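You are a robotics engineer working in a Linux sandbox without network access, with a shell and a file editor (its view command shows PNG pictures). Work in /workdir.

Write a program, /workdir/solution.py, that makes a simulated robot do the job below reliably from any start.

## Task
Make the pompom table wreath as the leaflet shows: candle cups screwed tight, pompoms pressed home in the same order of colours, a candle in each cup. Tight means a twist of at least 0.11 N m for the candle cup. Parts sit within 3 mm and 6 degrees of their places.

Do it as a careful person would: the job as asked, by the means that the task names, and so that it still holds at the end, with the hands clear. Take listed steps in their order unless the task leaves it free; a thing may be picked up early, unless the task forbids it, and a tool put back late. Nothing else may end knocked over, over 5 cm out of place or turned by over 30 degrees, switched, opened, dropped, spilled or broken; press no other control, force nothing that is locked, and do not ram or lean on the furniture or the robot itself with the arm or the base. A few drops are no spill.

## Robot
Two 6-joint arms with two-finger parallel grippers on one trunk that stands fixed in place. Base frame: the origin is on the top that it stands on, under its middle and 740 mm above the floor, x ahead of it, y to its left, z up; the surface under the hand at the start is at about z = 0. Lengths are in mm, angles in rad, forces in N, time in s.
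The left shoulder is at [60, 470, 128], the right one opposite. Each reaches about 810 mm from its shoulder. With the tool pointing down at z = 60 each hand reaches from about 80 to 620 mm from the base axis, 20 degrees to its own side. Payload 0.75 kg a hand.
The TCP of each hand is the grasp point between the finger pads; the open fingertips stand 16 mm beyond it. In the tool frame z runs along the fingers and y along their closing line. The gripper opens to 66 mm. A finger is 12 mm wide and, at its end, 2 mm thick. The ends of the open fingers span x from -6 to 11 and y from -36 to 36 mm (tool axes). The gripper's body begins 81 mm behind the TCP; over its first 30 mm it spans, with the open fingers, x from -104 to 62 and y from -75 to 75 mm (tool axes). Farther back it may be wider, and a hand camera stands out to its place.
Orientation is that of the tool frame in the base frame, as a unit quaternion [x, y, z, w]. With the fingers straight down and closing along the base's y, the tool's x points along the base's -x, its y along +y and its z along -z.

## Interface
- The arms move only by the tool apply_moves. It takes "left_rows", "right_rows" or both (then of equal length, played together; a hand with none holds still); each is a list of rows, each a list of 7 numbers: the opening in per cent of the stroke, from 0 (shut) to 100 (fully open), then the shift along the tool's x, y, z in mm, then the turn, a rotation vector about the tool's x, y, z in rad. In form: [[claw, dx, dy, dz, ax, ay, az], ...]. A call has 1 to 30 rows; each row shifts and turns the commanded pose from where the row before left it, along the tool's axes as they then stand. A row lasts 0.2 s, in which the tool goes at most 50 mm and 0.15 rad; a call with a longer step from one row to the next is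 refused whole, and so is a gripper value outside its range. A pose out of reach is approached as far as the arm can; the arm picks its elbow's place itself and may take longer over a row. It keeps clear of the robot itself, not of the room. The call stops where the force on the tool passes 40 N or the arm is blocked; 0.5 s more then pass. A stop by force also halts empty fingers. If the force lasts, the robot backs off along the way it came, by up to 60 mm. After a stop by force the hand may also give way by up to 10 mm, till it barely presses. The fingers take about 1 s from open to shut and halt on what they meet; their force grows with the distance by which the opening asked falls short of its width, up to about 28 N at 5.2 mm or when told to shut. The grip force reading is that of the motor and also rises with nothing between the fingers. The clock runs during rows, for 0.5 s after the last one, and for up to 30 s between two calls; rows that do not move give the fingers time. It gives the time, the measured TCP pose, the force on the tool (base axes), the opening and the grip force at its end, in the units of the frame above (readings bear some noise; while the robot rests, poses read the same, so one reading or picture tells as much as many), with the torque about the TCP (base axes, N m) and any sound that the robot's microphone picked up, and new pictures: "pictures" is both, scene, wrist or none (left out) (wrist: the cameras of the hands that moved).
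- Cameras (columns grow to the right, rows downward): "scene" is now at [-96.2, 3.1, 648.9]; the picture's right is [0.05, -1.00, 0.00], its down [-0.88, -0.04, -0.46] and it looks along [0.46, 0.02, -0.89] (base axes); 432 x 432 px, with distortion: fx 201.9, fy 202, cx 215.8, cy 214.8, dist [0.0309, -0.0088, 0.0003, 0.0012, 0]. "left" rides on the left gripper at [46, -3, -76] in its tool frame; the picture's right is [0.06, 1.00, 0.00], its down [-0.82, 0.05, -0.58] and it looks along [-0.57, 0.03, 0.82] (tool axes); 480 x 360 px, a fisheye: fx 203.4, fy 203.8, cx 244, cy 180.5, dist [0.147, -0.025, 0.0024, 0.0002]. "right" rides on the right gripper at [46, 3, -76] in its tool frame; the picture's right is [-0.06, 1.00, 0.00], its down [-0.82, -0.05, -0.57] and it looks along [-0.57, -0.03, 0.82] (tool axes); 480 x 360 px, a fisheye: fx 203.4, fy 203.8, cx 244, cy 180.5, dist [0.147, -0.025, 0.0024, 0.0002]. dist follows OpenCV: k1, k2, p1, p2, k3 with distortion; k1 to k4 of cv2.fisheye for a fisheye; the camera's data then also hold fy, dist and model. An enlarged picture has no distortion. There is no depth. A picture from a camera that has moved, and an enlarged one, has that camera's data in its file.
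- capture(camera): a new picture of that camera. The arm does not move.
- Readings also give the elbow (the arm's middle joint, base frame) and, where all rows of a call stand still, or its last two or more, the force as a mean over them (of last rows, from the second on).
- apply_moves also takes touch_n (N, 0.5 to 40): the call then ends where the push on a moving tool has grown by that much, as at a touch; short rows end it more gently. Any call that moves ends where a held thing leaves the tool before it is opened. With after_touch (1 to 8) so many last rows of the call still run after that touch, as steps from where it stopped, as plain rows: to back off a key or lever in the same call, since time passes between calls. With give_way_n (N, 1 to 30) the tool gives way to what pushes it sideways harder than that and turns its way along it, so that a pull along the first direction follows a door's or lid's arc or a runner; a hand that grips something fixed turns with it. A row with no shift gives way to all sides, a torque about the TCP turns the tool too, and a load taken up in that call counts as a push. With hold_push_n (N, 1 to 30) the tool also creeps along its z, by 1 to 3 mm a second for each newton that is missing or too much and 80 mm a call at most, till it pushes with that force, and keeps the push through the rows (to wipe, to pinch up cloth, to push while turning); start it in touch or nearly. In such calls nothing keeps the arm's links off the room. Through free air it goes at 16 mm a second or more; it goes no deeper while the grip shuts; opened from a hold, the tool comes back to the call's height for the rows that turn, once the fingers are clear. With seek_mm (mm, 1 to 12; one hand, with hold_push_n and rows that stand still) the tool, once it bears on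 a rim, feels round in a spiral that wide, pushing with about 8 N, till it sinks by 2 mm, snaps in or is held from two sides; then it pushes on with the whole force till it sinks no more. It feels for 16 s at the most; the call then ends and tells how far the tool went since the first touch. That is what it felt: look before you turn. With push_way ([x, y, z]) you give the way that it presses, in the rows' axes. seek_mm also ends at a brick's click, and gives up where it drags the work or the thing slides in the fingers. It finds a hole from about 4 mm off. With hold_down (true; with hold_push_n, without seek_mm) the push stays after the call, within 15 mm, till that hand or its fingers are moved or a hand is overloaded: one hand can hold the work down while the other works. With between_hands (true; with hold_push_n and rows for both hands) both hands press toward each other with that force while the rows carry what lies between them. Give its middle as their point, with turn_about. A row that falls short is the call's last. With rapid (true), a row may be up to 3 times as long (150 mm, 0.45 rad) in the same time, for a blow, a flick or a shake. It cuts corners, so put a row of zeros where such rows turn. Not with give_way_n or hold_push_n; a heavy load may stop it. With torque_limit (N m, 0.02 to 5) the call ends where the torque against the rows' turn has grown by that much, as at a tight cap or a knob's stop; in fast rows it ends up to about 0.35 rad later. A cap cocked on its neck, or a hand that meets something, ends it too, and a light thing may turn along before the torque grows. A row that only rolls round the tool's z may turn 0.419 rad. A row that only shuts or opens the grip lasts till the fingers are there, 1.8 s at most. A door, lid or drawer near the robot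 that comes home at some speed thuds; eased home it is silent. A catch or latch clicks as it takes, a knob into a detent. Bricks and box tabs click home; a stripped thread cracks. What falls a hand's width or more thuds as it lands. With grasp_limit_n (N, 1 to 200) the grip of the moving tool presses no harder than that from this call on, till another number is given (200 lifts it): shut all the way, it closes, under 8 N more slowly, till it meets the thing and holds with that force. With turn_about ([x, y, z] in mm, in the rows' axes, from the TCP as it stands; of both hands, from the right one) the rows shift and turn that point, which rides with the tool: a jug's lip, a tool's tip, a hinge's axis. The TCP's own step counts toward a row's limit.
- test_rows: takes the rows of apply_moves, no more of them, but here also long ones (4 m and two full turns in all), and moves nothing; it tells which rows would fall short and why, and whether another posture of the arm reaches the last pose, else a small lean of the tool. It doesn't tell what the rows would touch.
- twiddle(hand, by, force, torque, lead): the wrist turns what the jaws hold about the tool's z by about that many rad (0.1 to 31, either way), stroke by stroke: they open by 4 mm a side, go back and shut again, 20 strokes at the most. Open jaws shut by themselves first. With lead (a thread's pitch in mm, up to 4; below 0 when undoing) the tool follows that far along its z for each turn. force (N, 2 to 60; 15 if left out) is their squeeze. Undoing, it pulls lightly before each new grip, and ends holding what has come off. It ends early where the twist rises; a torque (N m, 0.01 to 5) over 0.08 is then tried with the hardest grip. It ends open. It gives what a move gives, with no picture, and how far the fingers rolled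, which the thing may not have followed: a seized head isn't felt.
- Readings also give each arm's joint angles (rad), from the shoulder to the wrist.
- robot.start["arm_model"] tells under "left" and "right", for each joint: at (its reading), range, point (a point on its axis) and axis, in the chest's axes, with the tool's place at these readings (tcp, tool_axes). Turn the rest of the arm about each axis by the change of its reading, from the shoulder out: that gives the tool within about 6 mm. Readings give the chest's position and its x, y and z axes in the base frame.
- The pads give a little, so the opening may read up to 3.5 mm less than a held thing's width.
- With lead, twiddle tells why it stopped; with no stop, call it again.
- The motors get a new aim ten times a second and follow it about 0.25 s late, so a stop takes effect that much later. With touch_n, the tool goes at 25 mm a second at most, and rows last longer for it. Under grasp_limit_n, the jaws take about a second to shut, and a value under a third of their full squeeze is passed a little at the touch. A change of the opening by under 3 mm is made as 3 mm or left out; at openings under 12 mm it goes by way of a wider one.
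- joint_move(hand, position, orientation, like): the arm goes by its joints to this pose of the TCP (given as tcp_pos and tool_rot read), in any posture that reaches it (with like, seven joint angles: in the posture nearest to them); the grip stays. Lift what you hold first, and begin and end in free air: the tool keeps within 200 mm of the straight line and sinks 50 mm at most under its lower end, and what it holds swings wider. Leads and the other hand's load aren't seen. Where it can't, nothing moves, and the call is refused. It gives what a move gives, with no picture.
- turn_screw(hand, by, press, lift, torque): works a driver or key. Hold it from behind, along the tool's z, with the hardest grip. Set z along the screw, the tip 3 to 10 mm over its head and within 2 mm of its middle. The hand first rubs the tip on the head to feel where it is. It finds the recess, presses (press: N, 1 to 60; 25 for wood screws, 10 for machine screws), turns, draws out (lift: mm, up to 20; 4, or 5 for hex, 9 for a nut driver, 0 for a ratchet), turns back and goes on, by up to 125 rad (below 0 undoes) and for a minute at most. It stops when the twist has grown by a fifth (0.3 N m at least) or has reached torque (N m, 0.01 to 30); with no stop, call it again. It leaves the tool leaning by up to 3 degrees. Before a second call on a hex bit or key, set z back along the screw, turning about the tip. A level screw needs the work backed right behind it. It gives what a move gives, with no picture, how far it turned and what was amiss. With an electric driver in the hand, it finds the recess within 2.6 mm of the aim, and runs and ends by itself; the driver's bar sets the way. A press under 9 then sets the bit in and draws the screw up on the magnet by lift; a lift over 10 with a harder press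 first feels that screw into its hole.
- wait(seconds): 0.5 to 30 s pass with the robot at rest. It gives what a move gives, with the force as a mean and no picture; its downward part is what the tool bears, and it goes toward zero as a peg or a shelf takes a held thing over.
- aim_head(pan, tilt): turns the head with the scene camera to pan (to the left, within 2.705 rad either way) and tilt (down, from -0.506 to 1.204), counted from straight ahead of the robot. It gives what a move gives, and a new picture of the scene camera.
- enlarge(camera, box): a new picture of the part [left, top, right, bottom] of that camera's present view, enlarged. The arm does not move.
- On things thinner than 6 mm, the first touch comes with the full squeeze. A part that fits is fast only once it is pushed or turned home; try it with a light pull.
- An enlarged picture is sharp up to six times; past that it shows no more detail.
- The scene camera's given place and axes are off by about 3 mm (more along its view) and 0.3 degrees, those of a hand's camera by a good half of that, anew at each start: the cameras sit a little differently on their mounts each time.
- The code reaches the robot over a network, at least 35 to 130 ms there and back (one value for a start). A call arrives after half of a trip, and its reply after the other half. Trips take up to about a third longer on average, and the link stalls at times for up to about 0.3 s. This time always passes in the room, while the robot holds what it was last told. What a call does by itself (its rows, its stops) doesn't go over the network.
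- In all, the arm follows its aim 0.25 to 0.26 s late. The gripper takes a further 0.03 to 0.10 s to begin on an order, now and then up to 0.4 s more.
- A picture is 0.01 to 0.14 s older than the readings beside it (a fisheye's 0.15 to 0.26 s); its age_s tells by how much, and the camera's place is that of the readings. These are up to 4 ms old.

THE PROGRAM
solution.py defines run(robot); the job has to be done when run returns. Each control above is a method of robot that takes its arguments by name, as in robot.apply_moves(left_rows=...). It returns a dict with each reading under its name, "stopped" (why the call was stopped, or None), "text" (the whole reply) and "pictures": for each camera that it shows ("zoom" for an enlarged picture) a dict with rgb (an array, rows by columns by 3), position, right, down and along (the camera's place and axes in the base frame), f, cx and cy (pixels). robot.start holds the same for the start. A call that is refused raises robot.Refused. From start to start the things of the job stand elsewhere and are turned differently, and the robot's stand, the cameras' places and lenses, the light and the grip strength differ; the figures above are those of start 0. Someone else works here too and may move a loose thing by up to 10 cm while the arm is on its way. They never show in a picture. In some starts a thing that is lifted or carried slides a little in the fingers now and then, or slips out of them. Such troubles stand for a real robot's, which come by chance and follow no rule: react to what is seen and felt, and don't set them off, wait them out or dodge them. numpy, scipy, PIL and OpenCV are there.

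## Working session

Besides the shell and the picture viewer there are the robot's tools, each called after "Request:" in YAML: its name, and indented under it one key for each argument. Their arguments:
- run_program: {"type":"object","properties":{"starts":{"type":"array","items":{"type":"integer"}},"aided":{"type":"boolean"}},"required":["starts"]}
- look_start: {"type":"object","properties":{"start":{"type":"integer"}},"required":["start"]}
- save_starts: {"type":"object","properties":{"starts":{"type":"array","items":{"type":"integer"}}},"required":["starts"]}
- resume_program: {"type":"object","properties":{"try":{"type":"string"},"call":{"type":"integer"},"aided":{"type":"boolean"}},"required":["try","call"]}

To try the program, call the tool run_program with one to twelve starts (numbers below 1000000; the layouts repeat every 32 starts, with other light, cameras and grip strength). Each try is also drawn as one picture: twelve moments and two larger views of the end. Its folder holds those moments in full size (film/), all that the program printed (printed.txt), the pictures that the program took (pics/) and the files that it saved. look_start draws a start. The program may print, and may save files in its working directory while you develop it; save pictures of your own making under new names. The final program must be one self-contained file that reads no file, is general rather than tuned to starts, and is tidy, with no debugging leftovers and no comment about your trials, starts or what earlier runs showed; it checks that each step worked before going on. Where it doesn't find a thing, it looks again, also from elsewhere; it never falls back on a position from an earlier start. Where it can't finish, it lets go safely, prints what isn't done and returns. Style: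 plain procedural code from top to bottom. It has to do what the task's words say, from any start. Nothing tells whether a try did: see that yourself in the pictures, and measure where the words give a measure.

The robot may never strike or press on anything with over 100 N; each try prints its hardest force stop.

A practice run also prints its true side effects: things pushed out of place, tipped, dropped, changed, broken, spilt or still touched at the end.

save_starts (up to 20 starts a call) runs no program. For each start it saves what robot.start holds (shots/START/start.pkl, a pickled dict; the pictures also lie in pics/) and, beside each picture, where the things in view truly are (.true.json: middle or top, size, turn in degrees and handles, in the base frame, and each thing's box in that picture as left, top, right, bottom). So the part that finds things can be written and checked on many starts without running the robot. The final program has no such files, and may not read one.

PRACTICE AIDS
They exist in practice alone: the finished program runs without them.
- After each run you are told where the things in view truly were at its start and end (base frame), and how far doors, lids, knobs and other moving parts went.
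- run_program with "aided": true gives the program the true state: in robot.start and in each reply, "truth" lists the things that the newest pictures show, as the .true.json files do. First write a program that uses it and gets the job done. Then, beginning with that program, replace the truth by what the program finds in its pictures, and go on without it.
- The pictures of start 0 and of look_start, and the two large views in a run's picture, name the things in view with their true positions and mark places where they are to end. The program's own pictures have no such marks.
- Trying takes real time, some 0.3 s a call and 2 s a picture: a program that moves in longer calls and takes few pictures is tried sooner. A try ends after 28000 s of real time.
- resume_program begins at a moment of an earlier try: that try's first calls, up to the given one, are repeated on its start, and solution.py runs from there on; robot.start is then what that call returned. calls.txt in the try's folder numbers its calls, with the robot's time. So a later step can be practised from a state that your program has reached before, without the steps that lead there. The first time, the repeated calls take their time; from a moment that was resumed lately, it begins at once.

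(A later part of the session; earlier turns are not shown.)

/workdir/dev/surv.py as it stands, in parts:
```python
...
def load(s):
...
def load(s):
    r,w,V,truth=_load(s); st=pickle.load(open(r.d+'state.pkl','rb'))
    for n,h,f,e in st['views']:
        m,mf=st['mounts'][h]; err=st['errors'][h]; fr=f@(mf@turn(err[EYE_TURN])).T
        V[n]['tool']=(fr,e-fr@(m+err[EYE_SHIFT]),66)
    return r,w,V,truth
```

```bash
cd /workdir && cat src/d_see.py
```

```text
# ---------------------------------------------------------------------------------------------------------------------
# Seeing the parts. A thing has a kind, a centre and an axis that points to its foot or peg. A shape is a radius and
# the stretch that it takes up along that axis; a ball takes up none.

COLOURS = ("green", "red", "silver")
BALL = 21.3
PEG_END = 37.5
SHAPES = {"cup": (15.4, -15.5, 15.0), "rim": (15.3, -15.5, -15.0), "candle": (11.0, -53.5, 53.5),
          "peg": (3.0, 22.0, PEG_END), "green": (21.5, 0.0, 0.0), "red": (21.9, 0.0, 0.0), "silver": (21.5, 0.0, 0.0)}
CANDLE_SEAT = RING_TOP + 11
FINGER = np.array([[-74, -38, 33, 44], [-55, -31, 31, 29], [-40, -27, 27, 25], [-20, -19, 19, 15], [0, -7, 12, 7],
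                   [16, -3, 8, 2]], float)  # z, lowest and highest x, thickness


def spread_directions(count):
    z, angles = np.linspace(-1, 1, count), 2.399963 * np.arange(count)
    return np.c_[np.sqrt(1 - z * z) * np.cos(angles), np.sqrt(1 - z * z) * np.sin(angles), z]


DIRECTIONS = spread_directions(2400)


def make_thing(kind, centre, axis=-UP, votes=0.0):
    """Votes are the evidence so far for the way that it points."""
    return SimpleNamespace(kind=kind, centre=np.array(centre, float), axis=np.array(axis, float), votes=votes)


def ramp(x, low, high):
    return np.clip((x - low) / (high - low), 0, 1)


def finger_section(z):
    return [np.interp(z, FINGER[:, 0], FINGER[:, k]) for k in (1, 2, 3)]


def in_sight(view, points):
    """Whether points are in the picture and clear of the fingers of the hand that took it."""
    pixels = project(view, points)
    seen = in_picture(view, pixels) & (unit(points - view["eye"]) @ view["frame"][:, 2] > 0.52)
    if "covered" in view:
        seen &= sample(view["covered"], pixels) == 0
    if "tool" in view:
        frame, tcp, width = view["tool"]
        eye, ray = (view["eye"] - tcp) @ frame, (points - view["eye"]) @ frame
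        depth = np.linspace(-60, 17, 15)
        along = eye + ray[..., None, :] * ((depth - eye[2]) / np.maximum(ray[..., None, 2], 1e-3))[..., None]
        low, high, thick = finger_section(depth)
        out = np.abs(along[..., 1]) - width / 2
        seen &= ~((out > -2) & (out < thick + 2) & (along[..., 0] > low - 2) & (along[..., 0] < high + 2)).any(-1)
    return seen


def log_colours(view, near):
    per_mm = view["f"] / norm(near - view["eye"])
    return np.log(cv2.GaussianBlur(view["rgb"].astype(np.float32), (0, 0), max(0.6, 0.2 * per_mm)) + 10)


def colour_map(view, kind, near):
    """How much each pixel looks like this kind of part, from 0 to 1; near gives the picture's scale."""
    logs = log_colours(view, near)
    light, redder, bluer = logs[..., 1], logs[..., 0] - logs[..., 1], logs[..., 2] - logs[..., 1]
    warmth = redder - bluer
    if kind == "red":
        return ramp(redder, 0.3, 0.6) * ramp(bluer, -0.55, -0.35)
    if kind == "green":
        return ramp(-redder, 0.1, 0.3) * ramp(-bluer, 0.05, 0.2)
    if kind == "cup":
        return ramp(-bluer, 0.42, 0.68) * ramp(redder, -0.05, 0.08)
    if kind == "dull brass":
        return ramp(-bluer, 0.1, 0.3) * ramp(redder, -0.05, 0.08) * ramp(light, 4.9, 4.6)
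    if kind == "rim":
        return ramp(-bluer - 1.5 * redder, 0.1, 0.5) * ramp(redder, -0.05, 0.08)
    if kind == "peg":
        return ramp(warmth, 0.17, 0.42) * ramp(redder, 0.55, 0.4) * ramp(redder, 0.0, 0.08) * ramp(-bluer, 0.75, 0.6)
    if kind == "candle":
        plain = warmth[(np.abs(warmth) < 0.3) & (light > 4.4)]
        white = np.percentile(plain, 75) if plain.size > 1000 else 0.1
        return ramp(warmth - min(white, 0.18), 0.0, 0.05) * ramp(warmth, 0.42, 0.32) * ramp(light, 4.7, 4.95)
    per_mm = view["f"] / norm(near - view["eye"])
    shrink = min(1.0, 2.0 / per_mm)
    small = cv2.resize(view["rgb"][..., 1], None, fx=shrink, fy=shrink, interpolation=cv2.INTER_AREA)
    smooth = cv2.medianBlur(small, 5 if per_mm < 1.2 else 7).astype(np.float32)
    speckle = np.abs(cv2.GaussianBlur(small.astype(np.float32), (0, 0), 0.5) - smooth) / (smooth + 40)
    speckle = cv2.GaussianBlur(np.minimum(speckle, 0.06), (0, 0), 1.2)
    floor = np.percentile(speckle, 40)
    speckle = cv2.resize(ramp(speckle, floor + 0.006, floor + 0.02), light.shape[::-1], interpolation=cv2.INTER_LINEAR)
    return speckle * ramp(np.abs(redder) + np.abs(bluer), 0.4, 0.27) * ramp(light, 3.8, 4.1)


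def circle_points(centre, axis, radius, count):
    """Points round an axis; centre, axis and radius may be stacked."""
    first = unit(np.cross(axis, [0.31, 0.59, 0.75]))[..., None, :]
    second = np.cross(np.asarray(axis)[..., None, :], first)
    angles = np.arange(count)[:, None] * 2 * np.pi / count
    return np.asarray(centre)[..., None, :] + radius * (np.cos(angles) * first + np.sin(angles) * second)


def outline(view, shape, centre, axis, count=80):
    """Points of a shape that lie on its outline in a view, evenly spread."""
    radius, low, high = shape
    if low == high:
        sight, part = centre - view["eye"], min(radius / norm(centre - view["eye"]), 0.9)
        return circle_points(centre - sight * part ** 2, unit(sight), radius * np.sqrt(1 - part ** 2), count)
    cloud = circle_points(centre + np.outer([low, high], axis), axis, radius, 48).reshape(-1, 3)
    hull = cloud[cv2.convexHull(project(view, cloud).astype(np.float32), returnPoints=False)[:, 0]]
    hull = np.r_[hull, hull[:1]]
    along = np.r_[0, np.cumsum(norm(np.diff(project(view, hull), axis=0)))]
    marks = np.linspace(0, along[-1], count, endpoint=False)
    return np.stack([np.interp(marks, along, hull[:, k]) for k in range(3)], -1)


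def hidden_by_ball(view, centre, points, margin):
    ray = unit(points - view["eye"])
    return norm(np.cross(centre - view["eye"], ray)) < BALL + margin


def edge_layers(view, kind, centre, axis):
    """The shapes of a kind of part, each with an image that steps down at its outline."""
    image = colour_map(view, kind, centre)
    if kind == "candle":
        return [(kind, 1.5 * log_colours(view, centre)[..., 2] + 0.3 * image)]
    if kind != "cup":
        return [(kind, image)]
    layers = [(kind, 0.4 * image + 0.6 * np.maximum(image, colour_map(view, "dull brass", centre)))]
    return layers + [("rim", colour_map(view, "rim", centre))] * bool(unit(centre - view["eye"]) @ axis > 0.5)


def find_edges(view, name, image, centre, axis, reach, floor):
    """Outline points of a shape with their normals, the gaps to the edges seen, their strengths and which are in view."""
    points = outline(view, SHAPES[name], centre, axis)
    sight = unit(points - view["eye"])
    normals = unit(np.cross(np.roll(points, -1, 0) - np.roll(points, 1, 0), sight))
    normals *= np.sign((normals * (points - points.mean(0))).sum())
    offsets = np.arange(-reach - 1.5, reach + 1.51, 0.125)
    strips = points + np.cross(normals, sight) * np.array([-0.7, 0, 0.7])[:, None, None]
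    total = np.cumsum(sample(image, project(view, strips[:, :, None] + normals[:, None] * offsets[:, None])).mean(0), 1)
    steps, offsets = (2 * total[:, 12:-12] - total[:, :-24] - total[:, 24:]) / 12, offsets[12:-12] + 0.0625
    best = (steps * np.exp(-0.25 * (offsets / reach) ** 2)).argmax(1)
    usable = in_sight(view, points + normals * np.maximum(offsets[best] + 1.5, 0)[:, None]) & (points[:, 2] > floor)
    if name == "peg":
        usable &= ~hidden_by_ball(view, centre, points, 2.0)
    return points, normals, offsets[best], ramp(steps[np.arange(len(best)), best], 0.15, 0.45) * usable, usable


def fit_outline(view, layers, centre, axis, shift, swing, floor=-99.0, reaches=(7, 4, 2.5, 1.5, 1.5)):
    """Fit a part's outline to the edges in a view. The rows of shift and swing are the ways in which it may be off.

    Gives the centre, the axis and the share of the outline that lies on an edge."""
    ways = block_diag(np.reshape(shift, (-1, 3)), np.reshape(swing, (-1, 3)))
    amounts, share = np.zeros(len(ways)), 0.0
    here, facing = centre, axis
    for reach in reaches:
        edges = [find_edges(view, name, image, here, facing, reach, floor) for name, image in layers]
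        points, normals, gaps, strength, usable = [np.concatenate(part) for part in zip(*edges)]
        slopes = np.c_[normals, np.cross(points - here, normals)] @ ways.T
        change = np.zeros(len(ways))
        for scale in (2 * reach, reach, reach * 0.7):
            weight = strength / (1 + ((gaps - slopes @ change) / scale) ** 2) ** 2
            change = np.linalg.solve(slopes.T * weight @ slopes + np.eye(len(ways)), slopes.T * weight @ gaps - amounts)
        amounts = amounts + change
        fewest = 12 if layers[0][0] == "peg" else 30
        share = (strength * (np.abs(gaps - slopes @ change) < 1.5)).sum() / max(usable.sum(), fewest)
        moved = amounts @ ways
        here, facing = centre + moved[:3], turn(moved[3:]) @ axis
    return here, facing, share


def match_shape(view, image, shape, centres, axes):
    """For many poses at once, how well the shape covers a patch of the colour map and leaves its surroundings free."""
    radius, low, high = shape
    sight = unit(centres - view["eye"])
    across = circle_points(np.zeros(3), sight, 1.0, 20)
    axes = np.broadcast_to(axes, centres.shape)[:, None]
    middle = centres[:, None] + axes * (low + high) / 2
    if low == high:
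        reach = radius * across
    else:
        along = (across * axes).sum(-1, keepdims=True)
        reach = radius * unit(across - along * axes) * np.tanh(4 * np.sqrt(1.001 - along ** 2))
        reach = reach + axes * (high - low) / 2 * np.tanh(2.5 * along)
    rim = middle + reach
    means = []
    for points in (np.concatenate([rim - 0.25 * radius * across, middle + 0.4 * reach], 1), rim + (2 + 0.1 * radius) * across):
        seen = in_sight(view, points)
        means.append((sample(image, project(view, points)) * seen).sum(1) / np.maximum(seen.sum(1), 0.5 * seen.shape[1]))
    return means[0] - 0.8 * means[1]


def ground_under(world, points, radius=0.0):
    """Height at which a ball of this radius has its centre when it rests on the board at these places."""
    local = to_board(world, points)[..., :2]
    blocks = [((7.5, 0), (182.5, 440), BOARD_TOP)] + [((-40, y), (95, 18), RACK_TOP) for y in (205, 280, -205, -280)]
    blocks += [((-40, y), (75, 22), STAND_TOP) for y in (365, -365)]
    gaps = [(norm(np.maximum(np.abs(local - middle) - half, 0)), top) for middle, half, top in blocks]
    gaps.append((np.maximum(np.abs(norm(points[..., :2] - world.ring[:2]) - RING_RADIUS) - 27, 0), RING_TOP))
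    heights = [np.where(gap <= radius, top + np.sqrt(np.maximum(radius ** 2 - gap ** 2, 0)), radius) for gap, top in gaps]
    return np.max(heights, 0)


def on_table(world, points):
    """Whether a part can lie here: on the table, and neither in the tub, on the leaflet nor on an arm's base."""
    x, y = np.moveaxis(to_board(world, points)[..., :2], -1, 0)
    bases = np.minimum(*[norm(points[..., :2] - shoulder_of(hand)[:2]) for hand in SIDE])
    return ((np.abs(y) < 600) & (x < 390) & (points[..., 0] > -80) & ((x < 195) | (y < -220) | (y > 500))
            & (bases > 105) & (norm(points[..., :2]) > 60))


def mouth_sign(view, centre, axis):
    """Evidence that a cup's foot is where the axis says: above 0 if so, below 0 if it is the other way round."""
    facing = unit(view["eye"] - centre) @ -axis
    end = centre - 15.5 * np.sign(facing) * axis
    light = np.log(view["rgb"][..., 1].astype(np.float32) + 10)
    rim, inside = [sample(light, project(view, circle_points(end, axis, radius, 24))) for radius in (13.6, 9.0)]
    return np.clip(np.median(rim - inside) / 0.15 - 1, -1, 1) * np.sign(facing) * ramp(abs(facing), 0.2, 0.5)


def settle_ball(world, view, centre):
    """Move a ball along its line of sight to where it rests on something and still has about the size seen."""
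    ray = unit(centre - view["eye"])
    distance = norm(centre - view["eye"])
    slides = np.arange(-45.0, 45.0, 0.5)
    places = centre + slides[:, None] * ray
    spread = 1 + 0.025 * distance
    seats = np.r_[on_board(world, RACK_HOLES) + BALL * UP, on_ring(world.ring, RING_HOLES) + (BALL + 1) * UP]
    resting = np.minimum(np.abs(places[:, 2] - ground_under(world, places, BALL)) + 1.5,
                         norm(places[:, None] - seats).min(1) / 2)
    return places[((slides / spread) ** 2 + (resting / 1.5) ** 2).argmin()]


def flame_sign(view, centre, axis):
    """Evidence that a candle's foot is where the axis says."""
    ends = centre + np.array([[-64, -61, -58], [64, 61, 58]])[..., None] * axis
    flames = np.where(in_sight(view, ends), sample(colour_map(view, "peg", centre), project(view, ends)), 0.4).mean(1)
    return flames[0] - flames[1]


def peg_votes(view, centre, axes):
    """For each of these directions, the evidence that a ball's peg points that way."""
    logs, wood = log_colours(view, centre), colour_map(view, "peg", centre)
    sight = unit(centre - view["eye"])
    side = unit(np.cross(axes, sight))[:, None]
    ahead = np.cross(sight, side)
    stations = centre + np.array([25.0, 28.0, 31.0, 33.5, 36.0])[:, None] * axes[:, None]
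    tips = centre + PEG_END * axes[:, None] + ahead * 2.5 * np.abs(axes @ sight)[:, None, None]
    inner = np.concatenate([stations + 1.5 * side, stations - 1.5 * side, tips - 1.3 * ahead], 1)
    outer = np.concatenate([stations + 4.8 * side, stations - 4.8 * side, tips + 1.8 * ahead], 1)
    inner_pixels = project(view, inner)
    contrast = norm(sample(logs, inner_pixels) - sample(logs, project(view, outer)))
    evidence = sample(wood, inner_pixels) * ramp(contrast, 0.06, 0.3)
    behind = hidden_by_ball(view, centre, inner, 1.0) & ((inner - centre) @ sight > 0)
    evidence = (evidence - 0.4) * (in_sight(view, outer) & ~behind)
    return 2 * np.minimum(evidence[:, :5], evidence[:, 5:10]).sum(1) + 4 * evidence[:, 10]


def vote_on_axis(world, view, thing):
    """Add what a view tells about the way a resting thing points."""
    if thing.kind in COLOURS:
        thing.votes = 0.6 * thing.votes + peg_votes(view, thing.centre, DIRECTIONS)
        tips = thing.centre + PEG_END * DIRECTIONS
        odds = thing.votes - 0.7 * np.clip(ground_under(world, tips) - tips[:, 2], 0, 6) - ramp(DIRECTIONS[:, 2], 0.1, 0.7)
        if norm(all_holes(world, world.ring) + BALL * UP - thing.centre).min() < 5:
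            odds[0] = thing.votes[0] + 3.5
        thing.axis = DIRECTIONS[odds.argmax()]
    else:
        sign = mouth_sign if thing.kind == "cup" else flame_sign
        thing.votes = thing.votes + sign(view, thing.centre, thing.axis)
        if thing.votes < -1.5 * abs(thing.axis[2]):
            thing.axis, thing.votes = -thing.axis, -thing.votes


def fit_thing(world, view, thing, loose=0.04):
    """Refine a resting thing on one view; gives the thing and how much of its outline fits."""
    layers = edge_layers(view, thing.kind, thing.centre, thing.axis)
    if thing.kind in COLOURS:
        centre, _, share = fit_outline(view, layers, thing.centre, thing.axis, 12 * np.eye(3), [])
        return make_thing(thing.kind, settle_ball(world, view, centre), thing.axis, thing.votes), share
    standing_candle = thing.kind == "candle" and thing.axis[2] < -0.5
    swing = np.diag([loose, loose, 0.3]) / (8 if standing_candle else 1)
    floor = thing.centre[2] - 27 if standing_candle else -99
    shift = np.diag([8, 8, 0.3 if standing_candle else 20 * loose])
    centre, axis, share = fit_outline(view, layers, thing.centre, thing.axis, shift, swing, floor)
    return make_thing(thing.kind, centre, axis, thing.votes), share


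def resting_poses(world, kind, places):
    """The centres and axes with which a part may rest at these places."""
    radius, _, half = SHAPES[kind]
    flat = places * [1, 1, 0]
    if kind in COLOURS:
        return [(flat + ground_under(world, places, BALL)[:, None] * UP, -UP)]
    ground = ground_under(world, places)[:, None]
    foot = ground if kind == "cup" else np.where(ground == RING_TOP, CANDLE_SEAT, np.minimum(ground, BOARD_TOP))
    turns = np.arange(0, np.pi, np.pi / (8 if kind == "cup" else 16))
    return [(flat + (foot + half) * UP, -UP)] + [(flat + (ground + radius) * UP, np.array([np.cos(a), np.sin(a), 0]))
                                                 for a in turns]


def find_kind(world, view, kind, places):
    image = colour_map(view, kind, places.mean(0))
    smeared = cv2.blur(image, (15, 15) if kind != "candle" else (7, 7))
    guesses, found = [], []
    for centres, axis in resting_poses(world, kind, places):
        centres = centres[sample(smeared, project(view, centres)) > (0.6 if kind in ("candle", "silver") else 0.25)]
        centres = centres[on_table(world, centres + axis * SHAPES[kind][1]) & on_table(world, centres - axis * SHAPES[kind][1])]
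        if len(centres):
            scores = match_shape(view, image, SHAPES[kind], centres, axis)
            if axis[2] < 0 and kind == "candle":
                seats = np.r_[on_board(world, STAND_HOLES), on_ring(world.ring, PLACES[STUDS])]
                scores += 0.3 * (norm(centres[:, None, :2] - seats[:, :2]).min(1) < 5) * (scores > 0.3)
            guesses += [(score, centre, axis) for score, centre in zip(scores, centres) if score > 0.5]
    guesses.sort(key=lambda guess: -guess[0] + 0.1 * guess[2][2])
    while guesses:
        score, centre, axis = guesses[0]
        thing, share = fit_thing(world, view, make_thing(kind, centre, axis))
        if share > 0.35 and (kind != "candle" or thing.axis[2] < -0.5 or abs(flame_sign(view, thing.centre, thing.axis)) > 0.3):
            thing.score, thing.share = score, share
            found.append(thing)
        ray = unit(centre - view["eye"])
        others = np.array([guess[1] for guess in guesses]) - centre
        if kind == "candle":
            along = unit(axis - ray * (axis @ ray))
            others = others - along * np.clip(others @ along, -50, 50)[:, None]
        guesses = [guess for guess, gap in zip(guesses, norm(np.cross(others, ray))) if gap > 22]
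    return found


def find_things(world, view, middle, half):
    """The parts that a view shows within a patch of the table."""
    places = plan_grid(middle, half, 4.0, 30).reshape(-1, 3)
    found = find_kind(world, view, "candle", places)
    view = dict(view, covered=np.zeros(view["rgb"].shape[:2], np.uint8))
    for candle in found:
        edge = project(view, outline(view, (12.5, -62, 25), candle.centre, candle.axis))
        cv2.fillConvexPoly(view["covered"], np.round(edge).astype(np.int32), 1)
    return found + [thing for kind in ("cup",) + COLOURS for thing in find_kind(world, view, kind, places)]
```

```bash
cd /workdir && cat dev/common.py dev/h8.py dev/h6.py dev/e9.py dev/logwrap.py dev/util.py dev/surv.py
```

```text
def jgo(arm, frame, tcp, speed=1.0, **o):
    q = joints_for(arm, frame, np.array(tcp, float))
    return follow(arm, arm.q + np.linspace(0, 1, 21)[1:, None] * (q - arm.q), speed, **o)
def park(arm):
    s = SIDE[arm.hand]; jgo(arm, tool_frame(0), [330, s * 520, 250])
def setup(robot, hands=("left", "right")):
    world = SimpleNamespace(robot=robot)
    arms = {h: make_arm(robot, h) for h in SIDE}
    for a in arms.values():
        sync_aim(a); park(a)
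    dbg(find_board(world))
    for h in hands:
        a, s = arms[h], SIDE[h]
        for (x, y, z, heading, tilt, lean) in [(-30, 110, 210, -0.6, 0, 0), (0, 90, 160, -2.2, -0.1, 0.0), (-40, 90, 150, -1.0, 0.45, 0.0), (-10, 110, 150, 0.7, 0.1, -0.3),(-20, 220, 200, 0.0, -0.15, 0.0)]:
            r = jgo(a, tool_frame(s * heading, tilt, s * lean), on_board(world, [x, s * y, z]), settle=1, pictures="wrist")
            learn_from(world, a, r["pictures"][h])
        dbg(h, np.degrees(a.error[:6]), a.error[6:9], a.error[12:15], 'sd', np.sqrt(np.diag(a.spread))[6:15])
        park(a)
    return world, arms

def where(a, pt):
    f, t = tool_pose(a); return t + f @ pt
def way(a, f, pt, pts, forces, **o):
    qs = joints_for(a, np.broadcast_to(f, (len(pts), 3, 3)), np.array(pts) - f @ pt)
    down = -jacobian(a.hand, qs[0], chain(a.hand, qs[0])[1] + f @ pt)[2] / 1000
    qs = qs + np.outer(np.broadcast_to(forces, len(qs)), GIVE * down)
    aims, lead, prev = [], np.zeros(6), a.q
    for q in qs:
        lead = np.clip(lead + (q - prev) / 0.002, -1, 1); prev = q
        aims.append(rest_aim(a, q) + FRICTION * lead)
    return play_rows(a, aims, a.claw, **o)
def feel(a, f, pt, g):
    go_straight(a, f, g - f @ pt + [0, 0, 4], 0.1); fine_tune(a, f, g - f @ pt + [0, 0, 3], pt, 0.8, 1)
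    way(a, f, pt, [g + [0, 0, z] for z in (1.5, 0, -1, -1, -1, -1)], [0, 0, 1, 3, 5, 7]); log = [np.round(where(a, pt) - g, 1).tolist() + [a.reply[a.hand + '_force'][2]]]
    for r in (2.3, 3.4, 4.5):
        if (where(a, pt) - g)[2] < -4: break
        an = np.arange(10) * 2 * np.pi / 9
        way(a, f, pt, [g + [r * np.cos(t), r * np.sin(t), -1] for t in an] + [g + [0, 0, -1]] * 3, [3.5] * 11 + [6, 7])
        log.append(np.round(where(a, pt) - g, 1).tolist() + [a.reply[a.hand + '_force'][2]])
    dbg('feel', *log)
    return (where(a, pt) - g)[2] < -4
def lag(a):
    return round(-SIDE[a.hand] * (solve_joints(a.hand, *a.aim)[5] - a.q[5]) * 1000)
def roll(a, to, per=0.41, lead=0, **o):
    d = -SIDE[a.hand] * (to - solve_joints(a.hand, *a.aim)[5]); n = int(abs(d) / per) + 1
    r = a.robot.apply_moves(**{a.hand + '_rows': [[a.claw, 0, 0, lead * d / n / 6.283, 0, 0, d / n]] * n}, **o); take_reading(a, r)
    a.aim = a.aim[0] @ about_z(np.array(d)), a.aim[1] + a.aim[0][:, 2] * lead * d / 6.283
    if r['stopped']: a.aim = chain(a.hand, a.q)[:2]
    return r
PAD=np.array([2.5,0,3.0])
def zoomhand(arm, pt, half=60):
    v = hand_view(arm, arm.robot.start['pictures'][arm.hand]); u = project(v, pt)
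    return arm.robot.enlarge(camera=arm.hand, box=[int(u[0]-half),int(u[1]-half*.75),int(u[0]+half),int(u[1]+half*.75)])
def rep(tag, a, pt, goal):
    f, t = tool_pose(a); r=a.reply
    dbg(tag, np.round(t + f @ pt - goal,1), 'F', r[a.hand+'_force'], 'Tz', r[a.hand+'_ft_torque'][2], 'w', a.width, r[a.hand+'_grip_force'], r['stopped'] or '', *[l for l in r['text'].split('\n') if not l.startswith(('left','right','chest','head','clock'))])
def truth(r, near):
    ts = r.get('truth') or []
    if isinstance(ts, dict): ts = ts.get('things', [])
    return [(t['name'][-6:], t['centre'], t['tilt'], t['yaw']) for t in ts if norm(np.array(t['centre'][:2]) - near[:2]) < 40]
def pick(world, a, p, f, pt, claw=85):
    jgo(a, f, p - f @ pt + [0, 0, 150])
    r=go_straight(a, f, p - f @ pt + [0, 0, 60], claw=claw, settle=1, pictures='wrist'); learn_from(world, a, r['pictures'][a.hand]); dbg('truth', truth(r, p))
    go_straight(a, f, p - f @ pt, 0.4)
    dbg('tune', fine_tune(a, f, p - f @ pt, pt, 0.6))
    f1, t1 = tool_pose(a)
    set_claw(a, 0, pictures='wrist'); rep('shut', a, pt, p)
    f1, t1 = tool_pose(a)
    go_straight(a, f, p - f @ pt + [0, 0, 25], 0.25)
    go_straight(a, f, p - f @ pt + [0, 0, 110], pictures='wrist')
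    return f1, t1

def pompom(world, a, src, places, tilt=0.5):
    ball = on_board(world, RACK_HOLES[src]) + [0, 0, 21.5]
    f = tool_frame(0, tilt)
    f1, t1 = pick(world, a, ball, f, PAD)
    tip = f1.T @ (ball - [0, 0, 37.5] - t1); tip[1] = (f1.T @ [0, 0, -37.5])[1]
    for place in places:
        hole = on_ring(world.ring, PLACES[place])
        go_straight(a, f, hole - f @ tip + [0, 0, 50])
        r=go_straight(a, f, hole - f @ tip + [0, 0, 14], 0.4, settle=1, pictures='wrist'); learn_from(world, a, r['pictures'][a.hand])
        hole = on_ring(world.ring, PLACES[place]); zoomhand(a, hole + [0, 0, 15]); dbg('PLACE', src, place)
        if feel(a, f, tip, hole):
            for z, F in ((8, 1), (11, 2), (14, 3), (15, 8), (15, 12)):
                way(a, f, tip, [hole + [0, 0, -z]] * 2, F); rep(f'{z} {F}', a, tip, hole)
            dbg(truth(zoomhand(a, hole + [0, 0, 10]), hole))
            if place == places[-1]: break
            way(a, f, tip, [hole + [0, 0, -z] for z in (13, 11, 9, 7)], 0); rep('pull', a, tip, hole)
            r = zoomhand(a, hole + [0, 0, 10]); dbg(truth(r, hole))
        go_straight(a, f, hole - f @ tip + [0, 0, 14], 0.15); rep('out', a, tip, hole); ring_touched(world)
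    set_claw(a, 54); r = go_straight(a, f, hole + [0, 0, 105], 0.5, pictures='wrist'); dbg(truth(r, hole))
def run(robot):
    world, arms = setup(robot); L, R = arms['left'], arms['right']
    zoom_scene(world, on_board(world, [[230, 210, 20], [230, -210, 20], [300, 210, 260], [300, -210, 260]]), 0)
    pompom(world, R, 7, [13, 12, 11]); park(R)
    pompom(world, L, 2, [3, 5, 4]); park(L)

import pickle as _pk, time as _tm, traceback as _tb
class _Log:
    def __init__(s, robot):
        s.r = robot; s.start = robot.start; s.Refused = robot.Refused; s.n = 0
        s.f = open('log.pkl', 'wb'); s.t0 = _tm.time(); s._put('start', {}, robot.start)
    def _put(s, name, kw, r):
        d = {k: v for k, v in r.items() if k != 'pictures'}
        d['pictures'] = {c: {a: b for a, b in p.items() if a != 'rgb'} for c, p in r.get('pictures', {}).items()}
        _pk.dump((s.n, name, kw, d, _tm.time() - s.t0), s.f); s.f.flush()
    def __getattr__(s, name):
        def call(**kw):
            try:
                r = getattr(s.r, name)(**kw)
            except s.Refused as e:
                s.n += 1; s._put(name, kw, {'refused': str(e)}); raise
            s.n += 1; s._put(name, kw, r)
            return r
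        return call
_txt = None
def dbg(*a):
    global _txt
    if _txt is None: _txt = open('dbg.txt', 'w')
    import numpy as _np
    a = [_np.round(x, 2).tolist() if isinstance(x, _np.ndarray) else round(float(x), 3) if isinstance(x, (float, _np.floating)) else x for x in a]
    print(f'[{_L.n}]', *a, file=_txt, flush=True)
_run = run
def run(robot):
    global _L
    _L = _Log(robot)
    try:
        _run(_L)
    except Exception:
        dbg(_tb.format_exc()); print(_tb.format_exc()[-600:])
    dbg('real time', _tm.time() - _L.t0)
import pickle, glob, json, numpy as np, cv2
from PIL import Image
def lastrun(k=1): return sorted(glob.glob('/workdir/runs/*/'))[-k]
def rundir(n): return glob.glob(f'/workdir/runs/{n:03d}_*/')[0]
def loadlog(d):
    out=[]; f=open(d+'log.pkl','rb')
    while True:
        try: out.append(pickle.load(f))
        except EOFError: return out
def pic(d,n,c):
    p=json.load(open(f'{d}pics/{n:03d}_{c}.json'))
    p={k:(np.array(v) if isinstance(v,list) else v) for k,v in p.items()}
    p['rgb']=np.array(Image.open(f'{d}pics/{n:03d}_{c}.png').convert('RGB'))
    return p
def montage(ims,cols,path='/workdir/v/m.png',size=None,labels=None):
    ims=[np.asarray(i) for i in ims]
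    ims=[np.dstack([i]*3) if i.ndim==2 else i for i in ims]
    if size: ims=[cv2.resize(i,size,interpolation=cv2.INTER_AREA if i.shape[1]>size[0] else cv2.INTER_CUBIC) for i in ims]
    h=max(i.shape[0] for i in ims); w=max(i.shape[1] for i in ims)
    W=np.zeros((h*((len(ims)+cols-1)//cols),w*cols,3),np.uint8)
    for k,i in enumerate(ims):
        i=np.ascontiguousarray(i).astype(np.uint8).copy()
        if labels: cv2.putText(i,str(labels[k]),(3,14),0,0.5,(255,255,0),1)
        W[(k//cols)*h:(k//cols)*h+i.shape[0],(k%cols)*w:(k%cols)*w+i.shape[1]]=i
    Image.fromarray(W).save(path)
class Run:
    def __init__(s,d):
        if not d.startswith('/'): d='/workdir/runs/'+d
        d=d.rstrip('/')+'/'; s.d=d; s.log=loadlog(d)
        pre=sorted({int(f.split('/')[-1].split('_')[0]) for f in glob.glob(d+'pics/*.png')})
        withp=[e[0] for e in s.log if e[3].get('pictures')]
        s.pre=dict(zip(withp,pre)); s.by={e[0]:e for e in s.log}
        if len(withp)!=len(pre): print('picture count differs',len(withp),len(pre))
    def pic(s,n,c=None):
        ps=s.by[n][3]['pictures']; c=c or list(ps)[0]
        p=dict(ps[c]); p['rgb']=np.array(Image.open(glob.glob(f'{s.d}pics/{s.pre[n]:03d}_{c}.png')[0]).convert('RGB')); return p
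    def pics(s,cam=None): return [(n,c) for n in s.pre for c in s.by[n][3]['pictures'] if cam is None or c==cam]
import sys; sys.path.insert(0,'/workdir/dev')
from util import *
import glob
def dbg(*a): pass
for f in sorted(glob.glob('/workdir/src/*.py')): exec(compile(open(f).read(), f, 'exec'))
S=[3,8,17,20,27,41,118,152,190,224]
def load(s):
    r=Run(f'013_start{s}'); st=pickle.load(open(r.d+'state.pkl','rb'))
    world=SimpleNamespace(origin=st['origin'],yaw=st['yaw'],ring=st['ring'],scene_error=st['scene_error'])
    world.scene=scene_view(world,r.pic(5))
    V={n:scene_view(world,r.pic(n)) for n in (6,7,8,21,22,23,24,25)}
    for n,h,f,e in st['views']: V[n]=dict(r.pic(n),frame=f,eye=e)
    cy=r.by[0][3]['truth']; cy=[t['centre'][1] for t in cy if 'battery' in t['name']]; cy=max(cy)-365
    world.true_origin=np.array([384,cy,0.])
    def truth(n):
        out=[]
        for t in r.by[n][3]['truth']:
            t=dict(t); t['c']=on_board(world,np.array(t['centre'])-world.true_origin); out.append(t)
        return out
    return r,world,V,truth
def true_things(truth,n):
    out=[]
    for t in truth(n):
        T=np.radians(t['tilt']); az=np.radians(t['yaw']+90); d=np.array([np.sin(T)*np.cos(az),np.sin(T)*np.sin(az),-np.cos(T)])
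        if 'pompom' in t['name']: out.append(make_thing('ball',t['c']-8*d,d))
        elif 'cup' in t['name']: out.append(make_thing('cup',t['c'],d))
        else: out.append(make_thing('candle',t['c']-12.5*UP,d))
    return out
def draw(v,things,k=2):
    im=cv2.resize(v['rgb'],None,fx=k,fy=k,interpolation=cv2.INTER_CUBIC)
    for t in things:
        P=lambda p:np.round((project(v,p)+0.5)*k*8-4).astype(np.int32)
        cv2.polylines(im,[P(outline(v,SHAPES[t.kind],t.centre,t.axis))],True,(0,255,255) if t.kind!='silver' else (255,0,255),1,cv2.LINE_AA,3)
        if t.kind in COLOURS and t.axis[2]>-0.999: cv2.polylines(im,[P(outline(v,SHAPES['peg'],t.centre,t.axis))],True,(0,255,255),1,cv2.LINE_AA,3)
        if hasattr(t,'score'): cv2.putText(im,f'{t.score:.2f} {t.share:.2f}',tuple(int(x) for x in P(t.centre)//8-[30,0]),0,0.45,(255,255,0),1)
    return im
_load=load
def load(s):
    r,w,V,truth=_load(s); st=pickle.load(open(r.d+'state.pkl','rb'))
    for n,h,f,e in st['views']:
        m,mf=st['mounts'][h]; err=st['errors'][h]; fr=f@(mf@turn(err[EYE_TURN])).T
        V[n]['tool']=(fr,e-fr@(m+err[EYE_SHIFT]),66)
    return r,w,V,truth
```

```bash
cd /workdir && cat dev/e8.py dev/e10.py t1.py
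```

```text
def where(a, pt):
    f, t = tool_pose(a); return t + f @ pt
def way(a, f, pt, pts, forces, **o):
    qs = joints_for(a, np.broadcast_to(f, (len(pts), 3, 3)), np.array(pts) - f @ pt)
    down = -jacobian(a.hand, qs[0], chain(a.hand, qs[0])[1] + f @ pt)[2] / 1000
    qs = qs + np.outer(np.broadcast_to(forces, len(qs)), GIVE * down)
    aims, lead, prev = [], np.zeros(6), a.q
    for q in qs:
        lead = np.clip(lead + (q - prev) / 0.002, -1, 1); prev = q
        aims.append(rest_aim(a, q) + FRICTION * lead)
    return play_rows(a, aims, a.claw, **o)
def feel(a, f, pt, g):
    go_straight(a, f, g - f @ pt + [0, 0, 4], 0.1); fine_tune(a, f, g - f @ pt + [0, 0, 3], pt, 0.8, 1)
    way(a, f, pt, [g + [0, 0, z] for z in (1.5, 0, -1, -1, -1, -1)], [0, 0, 1, 3, 5, 7]); log = [np.round(where(a, pt) - g, 1).tolist() + [a.reply[a.hand + '_force'][2]]]
    for r in (2.3, 3.4, 4.5):
        if (where(a, pt) - g)[2] < -4: break
        an = np.arange(10) * 2 * np.pi / 9
        way(a, f, pt, [g + [r * np.cos(t), r * np.sin(t), -1] for t in an] + [g + [0, 0, -1]] * 3, [3.5] * 11 + [6, 7])
        log.append(np.round(where(a, pt) - g, 1).tolist() + [a.reply[a.hand + '_force'][2]])
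    dbg('feel', *log)
    return (where(a, pt) - g)[2] < -4
def lag(a):
    return round(-SIDE[a.hand] * (solve_joints(a.hand, *a.aim)[5] - a.q[5]) * 1000)
def roll(a, to, per=0.41, lead=0, **o):
    d = -SIDE[a.hand] * (to - solve_joints(a.hand, *a.aim)[5]); n = int(abs(d) / per) + 1
    r = a.robot.apply_moves(**{a.hand + '_rows': [[a.claw, 0, 0, lead * d / n / 6.283, 0, 0, d / n]] * n}, **o); take_reading(a, r)
    a.aim = a.aim[0] @ about_z(np.array(d)), a.aim[1] + a.aim[0][:, 2] * lead * d / 6.283
    if r['stopped']: a.aim = chain(a.hand, a.q)[:2]
    return r
def cup(world, a, p, idx, mode):
    s = SIDE[a.hand]
    f = tool_frame(0); pt = np.array([0, 0, 0.]); p = np.array([p[0], p[1], 31.0]) + world.bias
    f1, t1 = pick(world, a, p, f, pt)
    foot = f1.T @ (p * [1, 1, 0] + [0, 0, 9] - t1); foot[1] = 0; dbg('foot', foot)
    st = on_ring(world.ring, PLACES[idx])
    r=go_straight(a, f, st - f @ foot + [0, 0, 70], settle=1, pictures='wrist'); learn_from(world, a, r['pictures'][a.hand])
    r=go_straight(a, f, st - f @ foot + [0, 0, 25], 0.5, settle=1, pictures='wrist'); learn_from(world, a, r['pictures'][a.hand])
    st = on_ring(world.ring, PLACES[idx])
    if not feel(a, f, foot, st + [0, 0, 10]): return
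    way(a, f, foot, [st + [0, 0, 3]] * 2, 3); rep('seated', a, foot, st); dbg(truth(zoomhand(a, st + [0, 0, 15]), st))
    set_claw(a, 0, grasp_limit_n=16)
    total = 0
    for k in range(6):
        q0 = a.q[5]; to = -s * 2.9
        r = roll(a, to, per=mode[0], lead=1, torque_limit=mode[1]); total += abs(a.q[5] - q0); rep(f'turn {total:.2f} lag {lag(a)}', a, foot, st); dbg(truth(zoomhand(a, st + [0, 0, 15]), st))
        if r['stopped']: break
        set_claw(a, 44); roll(a, s * 2.9); f2, t2 = tool_pose(a); fine_tune(a, f2, st + [0, 0, 23], pt, 0.8, 1); set_claw(a, 0); rep('regrip', a, foot, st)
    set_claw(a, 44, grasp_limit_n=200); sync_aim(a); roll(a, 0); f2, t2 = tool_pose(a); fine_tune(a, f2, st + [0, 0, 23], pt, 0.8, 2); set_claw(a, 0); dbg('curve', truth(zoomhand(a, st + [0, 0, 15]), st))
    if mode[2]:
        t0 = a.reply['clock']; r = a.robot.twiddle(hand=a.hand, by=2, force=20, torque=0.2, lead=1.0); take_reading(a, r); rep(f'twiddle {r["clock"]-t0:.0f}', a, foot, st); a.claw = 100.; sync_aim(a)
    else:
        q0 = a.q[5]; c0 = solve_joints(a.hand, *a.aim)[5]
        for k in range(10):
            r = roll(a, c0 - s * 0.015 * (k + 1), 0.1); dbg(f'cmd {15 * (k + 1)} got {-s * (a.q[5] - q0) * 1000:.0f} lag {lag(a)} Tz', r[a.hand + '_ft_torque'][2])
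        dbg(truth(zoomhand(a, st + [0, 0, 15]), st))
        for k in range(14):
            r = roll(a, c0 - s * (0.15 - 0.02 * (k + 1)), 0.1); dbg(f'cmd {150 - 20 * (k + 1)} got {-s * (a.q[5] - q0) * 1000:.0f} lag {lag(a)} Tz', r[a.hand + '_ft_torque'][2])
    dbg(truth(zoomhand(a, st + [0, 0, 15]), st))
    set_claw(a, 50); ring_touched(world)
    r = go_straight(a, tool_pose(a)[0], st + [0, 0, 80], settle=1, pictures='wrist'); learn_from(world, a, r['pictures'][a.hand]); dbg(truth(r, st), world.ring * [1, 1, 57.3])
def pompom(world, a, src, place, tilt):
    ball = on_board(world, RACK_HOLES[src]) + [0, 0, 21.5]
    f = tool_frame(0, tilt)
    f1, t1 = pick(world, a, ball, f, PAD)
    tip = f1.T @ (ball - [0, 0, 37.5] - t1); tip[1] = (f1.T @ [0, 0, -37.5])[1]
    hole = on_ring(world.ring, PLACES[place])
    go_straight(a, f, hole - f @ tip + [0, 0, 70])
    r=go_straight(a, f, hole - f @ tip + [0, 0, 14], 0.4, settle=1, pictures='wrist'); learn_from(world, a, r['pictures'][a.hand])
    hole = on_ring(world.ring, PLACES[place]); zoomhand(a, hole + [0, 0, 15])
    if not feel(a, f, tip, hole): return
    way(a, f, tip, [hole + [0, 0, -z] for z in (8, 11, 14, 15, 15)], [0, 0, 2, 5, 8]); rep('8N', a, tip, hole)
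    set_claw(a, 54); go_straight(a, f, hole + [0, 0, 85], 0.5)
    g = tool_frame(0); end = np.array([2.5, 0, 16.0])
    go_straight(a, g, hole + [0, 0, 56] - g @ end, 0.5, claw=20, settle=3)
    way(a, g, end, [hole + [0, 0, z] for z in (50, 46, 44, 44, 44, 44, 44, 44)], [0, 0, 3, 10, 20, 30, 33, 33]); rep('press', a, end, hole)
    r = go_straight(a, f, hole + [0, 0, 85], 0.3, claw=85, pictures='wrist'); dbg(truth(r, hole))
    go_straight(a, f, hole + [0, 0, 22] - f @ PAD, 0.3); set_claw(a, 0)
    for z in (26, 30, 34):
        go_straight(a, f, hole - f @ PAD + [0, 0, z], 0.08); rep(f'pull {z}', a, PAD, hole)
    dbg(truth(zoomhand(a, hole + [0, 0, 10]), hole))
    set_claw(a, 54); go_straight(a, f, hole + [0, 0, 105], 0.5)
def run(robot):
    world, arms = setup(robot); L, R = arms['left'], arms['right']
    world.bias = world.origin - [384, 20, 0]
    ts = robot.start['truth']; ts = ts['things'] if isinstance(ts, dict) else ts
    cups = sorted([t['centre'] for t in ts if 'cup' in t['name']], key=lambda c: c[1])
    k = [201.9, 208.0, 219.9, 206.2].index(robot.start['pictures']['scene']['f'])
    cup(world, L, cups[2], 6, [(0.41, 0.1, 0), (0.41, 0.15, 0), (0.2, 0.1, 1), (0.41, 0.07, 0)][k]); park(L)
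    cup(world, R, cups[1], 10, [(0.2, 0.1, 0), (0.41, 0.1, 1), (0.41, 0.1, 0), (0.2, 0.15, 0)][k])
    pompom(world, R, 7, 12, 0.5); park(R)
def run(robot):
    world, arms = setup(robot)
    zoom_scene(world, on_board(world, [[230, 210, 20], [230, -210, 20], [300, 210, 260], [300, -210, 260]]), 0)
    for s in (1, -1):
        for x in ((30, 330), (300, 640)):
            zoom_scene(world, np.array([[a, s * b, 30] for a in x for b in (130, 590)]), 0)
    dbg('origin', world.origin, world.yaw, world.scene_error)
    views = []
    for h, a in arms.items():
        s = SIDE[h]
        for (x, y, z, heading, tilt) in [(470, 430, 210, 0, -0.3), (470, 260, 190, -0.8, -0.2), (230, 240, 200, -1.5, -0.3), (250, 470, 200, 0.3, -0.3)]:
            r = jgo(a, tool_frame(s * heading, tilt), [x, s * y, z], settle=1, pictures='wrist')
            v = learn_from(world, a, r['pictures'][h]); views.append((_L.n, h, v['frame'], v['eye']))
        park(a)
    _pk.dump(dict(views=views, origin=world.origin, yaw=world.yaw, ring=world.ring, scene_error=world.scene_error, errors={h: a.error for h, a in arms.items()},
                  mounts={h: (a.mount, a.mount_frame) for h, a in arms.items()}), open('state.pkl', 'wb'))
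exec(open('dev/surv.py').read())
import time
from collections import defaultdict
st=defaultdict(list); bad=[]
for s in S:
    r,w,V,truth=load(s)
    for n,v in V.items():
        if n<22: continue
        mid=at_height(v,np.array([216.,216]) if n<26 else np.array([240.,110]),30); half=(260,260) if n<26 else (150,150)
        th=find_things(w,v,mid,half); T=true_things(truth,n); W='wrist' if n>25 else 'scene'
        for t in th:
            vote_on_axis(w,v,t)
            k='ball' if t.kind in COLOURS else t.kind
            c=[x for x in T if x.kind==k]; x=min(c,key=lambda x:norm(x.centre-t.centre)) if c else None
            if t.kind=='silver': st[W,'silver'].append((t.score,t.share,0)); 
            elif x is None or norm(x.centre-t.centre)>16: bad.append((s,n,'false',t,v))
            else:
                ang=np.degrees(angle_between(x.axis,t.axis)); dt=np.degrees(abs(np.arccos(-x.axis[2])-np.arccos(np.clip(-t.axis[2],-1,1))))
                st[W,k].append((norm(x.centre-t.centre),t.share,dt))
                if dt>25 and not (k=='ball' and W=='scene'): bad.append((s,n,f'ang {np.degrees(np.arccos(-x.axis[2])):.0f} {np.degrees(np.arccos(-t.axis[2])):.0f}',t,v))
            if t.kind=='silver' and (t.score<0.6 or t.share<0.5): bad.append((s,n,'weak',t,v))
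        for x in T:
            if (np.abs(x.centre[:2]-mid[:2])<np.array(half)-10).all() and in_sight(v,circle_points(x.centre,UP,15,8)).all() and not any(norm(t.centre-x.centre)<16 for t in th):
                bad.append((s,n,'missed',make_thing('green' if x.kind=='ball' else x.kind,x.centre,x.axis),v))
for k,a in st.items(): print(k,len(a),np.percentile(a,[10,50,90],axis=0).T.round(2).tolist())
ims=[]
for s,n,why,t,v in bad:
    im=cv2.copyMakeBorder(draw(v,[t],3),99,99,99,99,0); u=np.clip(project(v,t.centre),0,np.array(v['rgb'].shape[1::-1])-1).astype(int)*3; ims.append(im[u[1]:u[1]+198,u[0]:u[0]+198])
print(len(bad)); montage(ims[:54],9,labels=[f'{s} {n} {why}' for s,n,why,_,_ in bad])
```

View /workdir/start0/pics/000_scene.png

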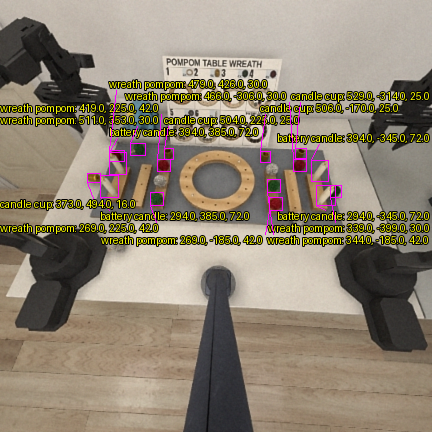

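```bash
cd /workdir && cat t_list.py && ls shots/3 shots/3/pics && python3 - <<'E'
import json,glob
t=json.load(open(glob.glob('shots/3/pics/*scene.true.json')[0]))
print(type(t)); print(json.dumps(t)[:900])
E
```

```text
import json,glob,pickle
for i in range(32):
    th={}
    for f in glob.glob(f'shots/{i}/pics/*.true.json'):
        for t in json.load(open(f))['things']:
            th[(t['name'],tuple(t['centre']))]=t
    s=pickle.load(open(f'shots/{i}/start.pkl','rb'))
    print(i,'L',s['left_tcp_pos'],'R',s['right_tcp_pos'],'cam',s['pictures']['scene']['position'],s['pictures']['scene']['f'],s['head pan, tilt'])
    for nm in sorted(set(k[0] for k in th)):
        print('   ',nm[-6:],' '.join(f"({t['centre'][0]:.0f},{t['centre'][1]:.0f},{t['centre'][2]:.0f}" + (f" T{t['tilt']} y{t['yaw']:.0f})" if t['tilt']>5 else ')') for k,t in th.items() if k[0]==nm))
shots/3:
pics
start.pkl

shots/3/pics:
000_left.json
000_left.png
000_left.true.json
000_right.json
000_right.png
000_right.true.json
000_scene.json
000_scene.png
000_scene.true.json
<class 'dict'>
{"time_s": 0.0, "things": [{"name": "battery candle", "centre": [294.0, 335.0, 72.0], "size": [22.0, 22.0, 125.0], "yaw": -90.0, "tilt": 0, "foot_top_z": [9.0, 134.0], "box": [120, 228, 134, 245]}, {"name": "battery candle", "centre": [394.0, 335.0, 72.0], "size": [22.0, 22.0, 125.0], "yaw": -90.0, "tilt": 0, "foot_top_z": [9.0, 134.0], "box": [128, 207, 140, 224]}, {"name": "battery candle", "centre": [294.0, -395.0, 72.0], "size": [22.0, 22.0, 125.0], "yaw": -90.0, "tilt": 0, "foot_top_z": [9.0, 134.0], "box": [303, 221, 317, 238]}, {"name": "battery candle", "centre": [394.0, -395.0, 72.0], "size": [22.0, 22.0, 125.0], "yaw": -90.0, "tilt": 0, "foot_top_z": [9.0, 134.0], "box": [295, 203, 307, 219]}, {"name": "candle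 cup", "centre": [451.0, 328.0, 25.0], "size": [32.0, 32.0, 31.0], "yaw": 106.0, "tilt": 0, "foot_top_z": [9.0, 40.0], "box": [138, 209, 146, 218]}, {"name": "candle cup",
```

```bash
cd /workdir && cat > dev/layouts.py <<'E'
import json,glob,pickle,numpy as np
def layout(i):
    th={}
    for f in glob.glob(f'/workdir/shots/{i}/pics/*.true.json'):
        for t in json.load(open(f))['things']:
            th[(t['name'],tuple(t['centre']))]=t
    th=list(th.values())
    cy=max(t['centre'][1] for t in th if 'battery' in t['name'])-365
    return cy,th
E
python3 - <<'E'
import sys; sys.path.insert(0,'/workdir/dev')
from layouts import *
import matplotlib; matplotlib.use('Agg')
import matplotlib.pyplot as P
fig,ax=P.subplots(figsize=(15,8))
for i in range(32):
    cy,th=layout(i)
    for t in th:
        x,y,z=t['centre']; x-=384; y-=cy
        if 'cup' in t['name']: ax.plot(-y,x,'ys' if t['tilt']<5 else 'kD',ms=6)
        if 'pompom' in t['name'] and t['tilt']>5: ax.plot(-y,x,'ro' if z<35 else 'bo',ms=5)
        if t['tilt']>5 and ('cup' in t['name'] or abs(y)>440 or x>185 or x<-170): ax.text(-y,x,str(i),fontsize=8)
def rect(cx,cy,hx,hy): ax.add_patch(P.Rectangle((-cy-hy,cx-hx),2*hy,2*hx,fill=False))
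rect(7.5,0,182.5,440)
for y in(205,280,-205,-280): rect(-40,y,95,18)
for y in(365,-365): rect(-40,y,75,22)
rect(300,351,97,139); rect(277,0,77,214)
for s in (1,-1): ax.add_patch(P.Circle((-(s*470-20),60-384),105,fill=False))
ax.add_patch(P.Circle((0,0),145,fill=False)); ax.set_aspect('equal'); fig.tight_layout(); fig.savefig('/workdir/v/m.png',dpi=70)
E
```

```text
Traceback (most recent call last):
  File "<stdin>", line 3, in <module>
ModuleNotFoundError: No module named 'matplotlib'
```

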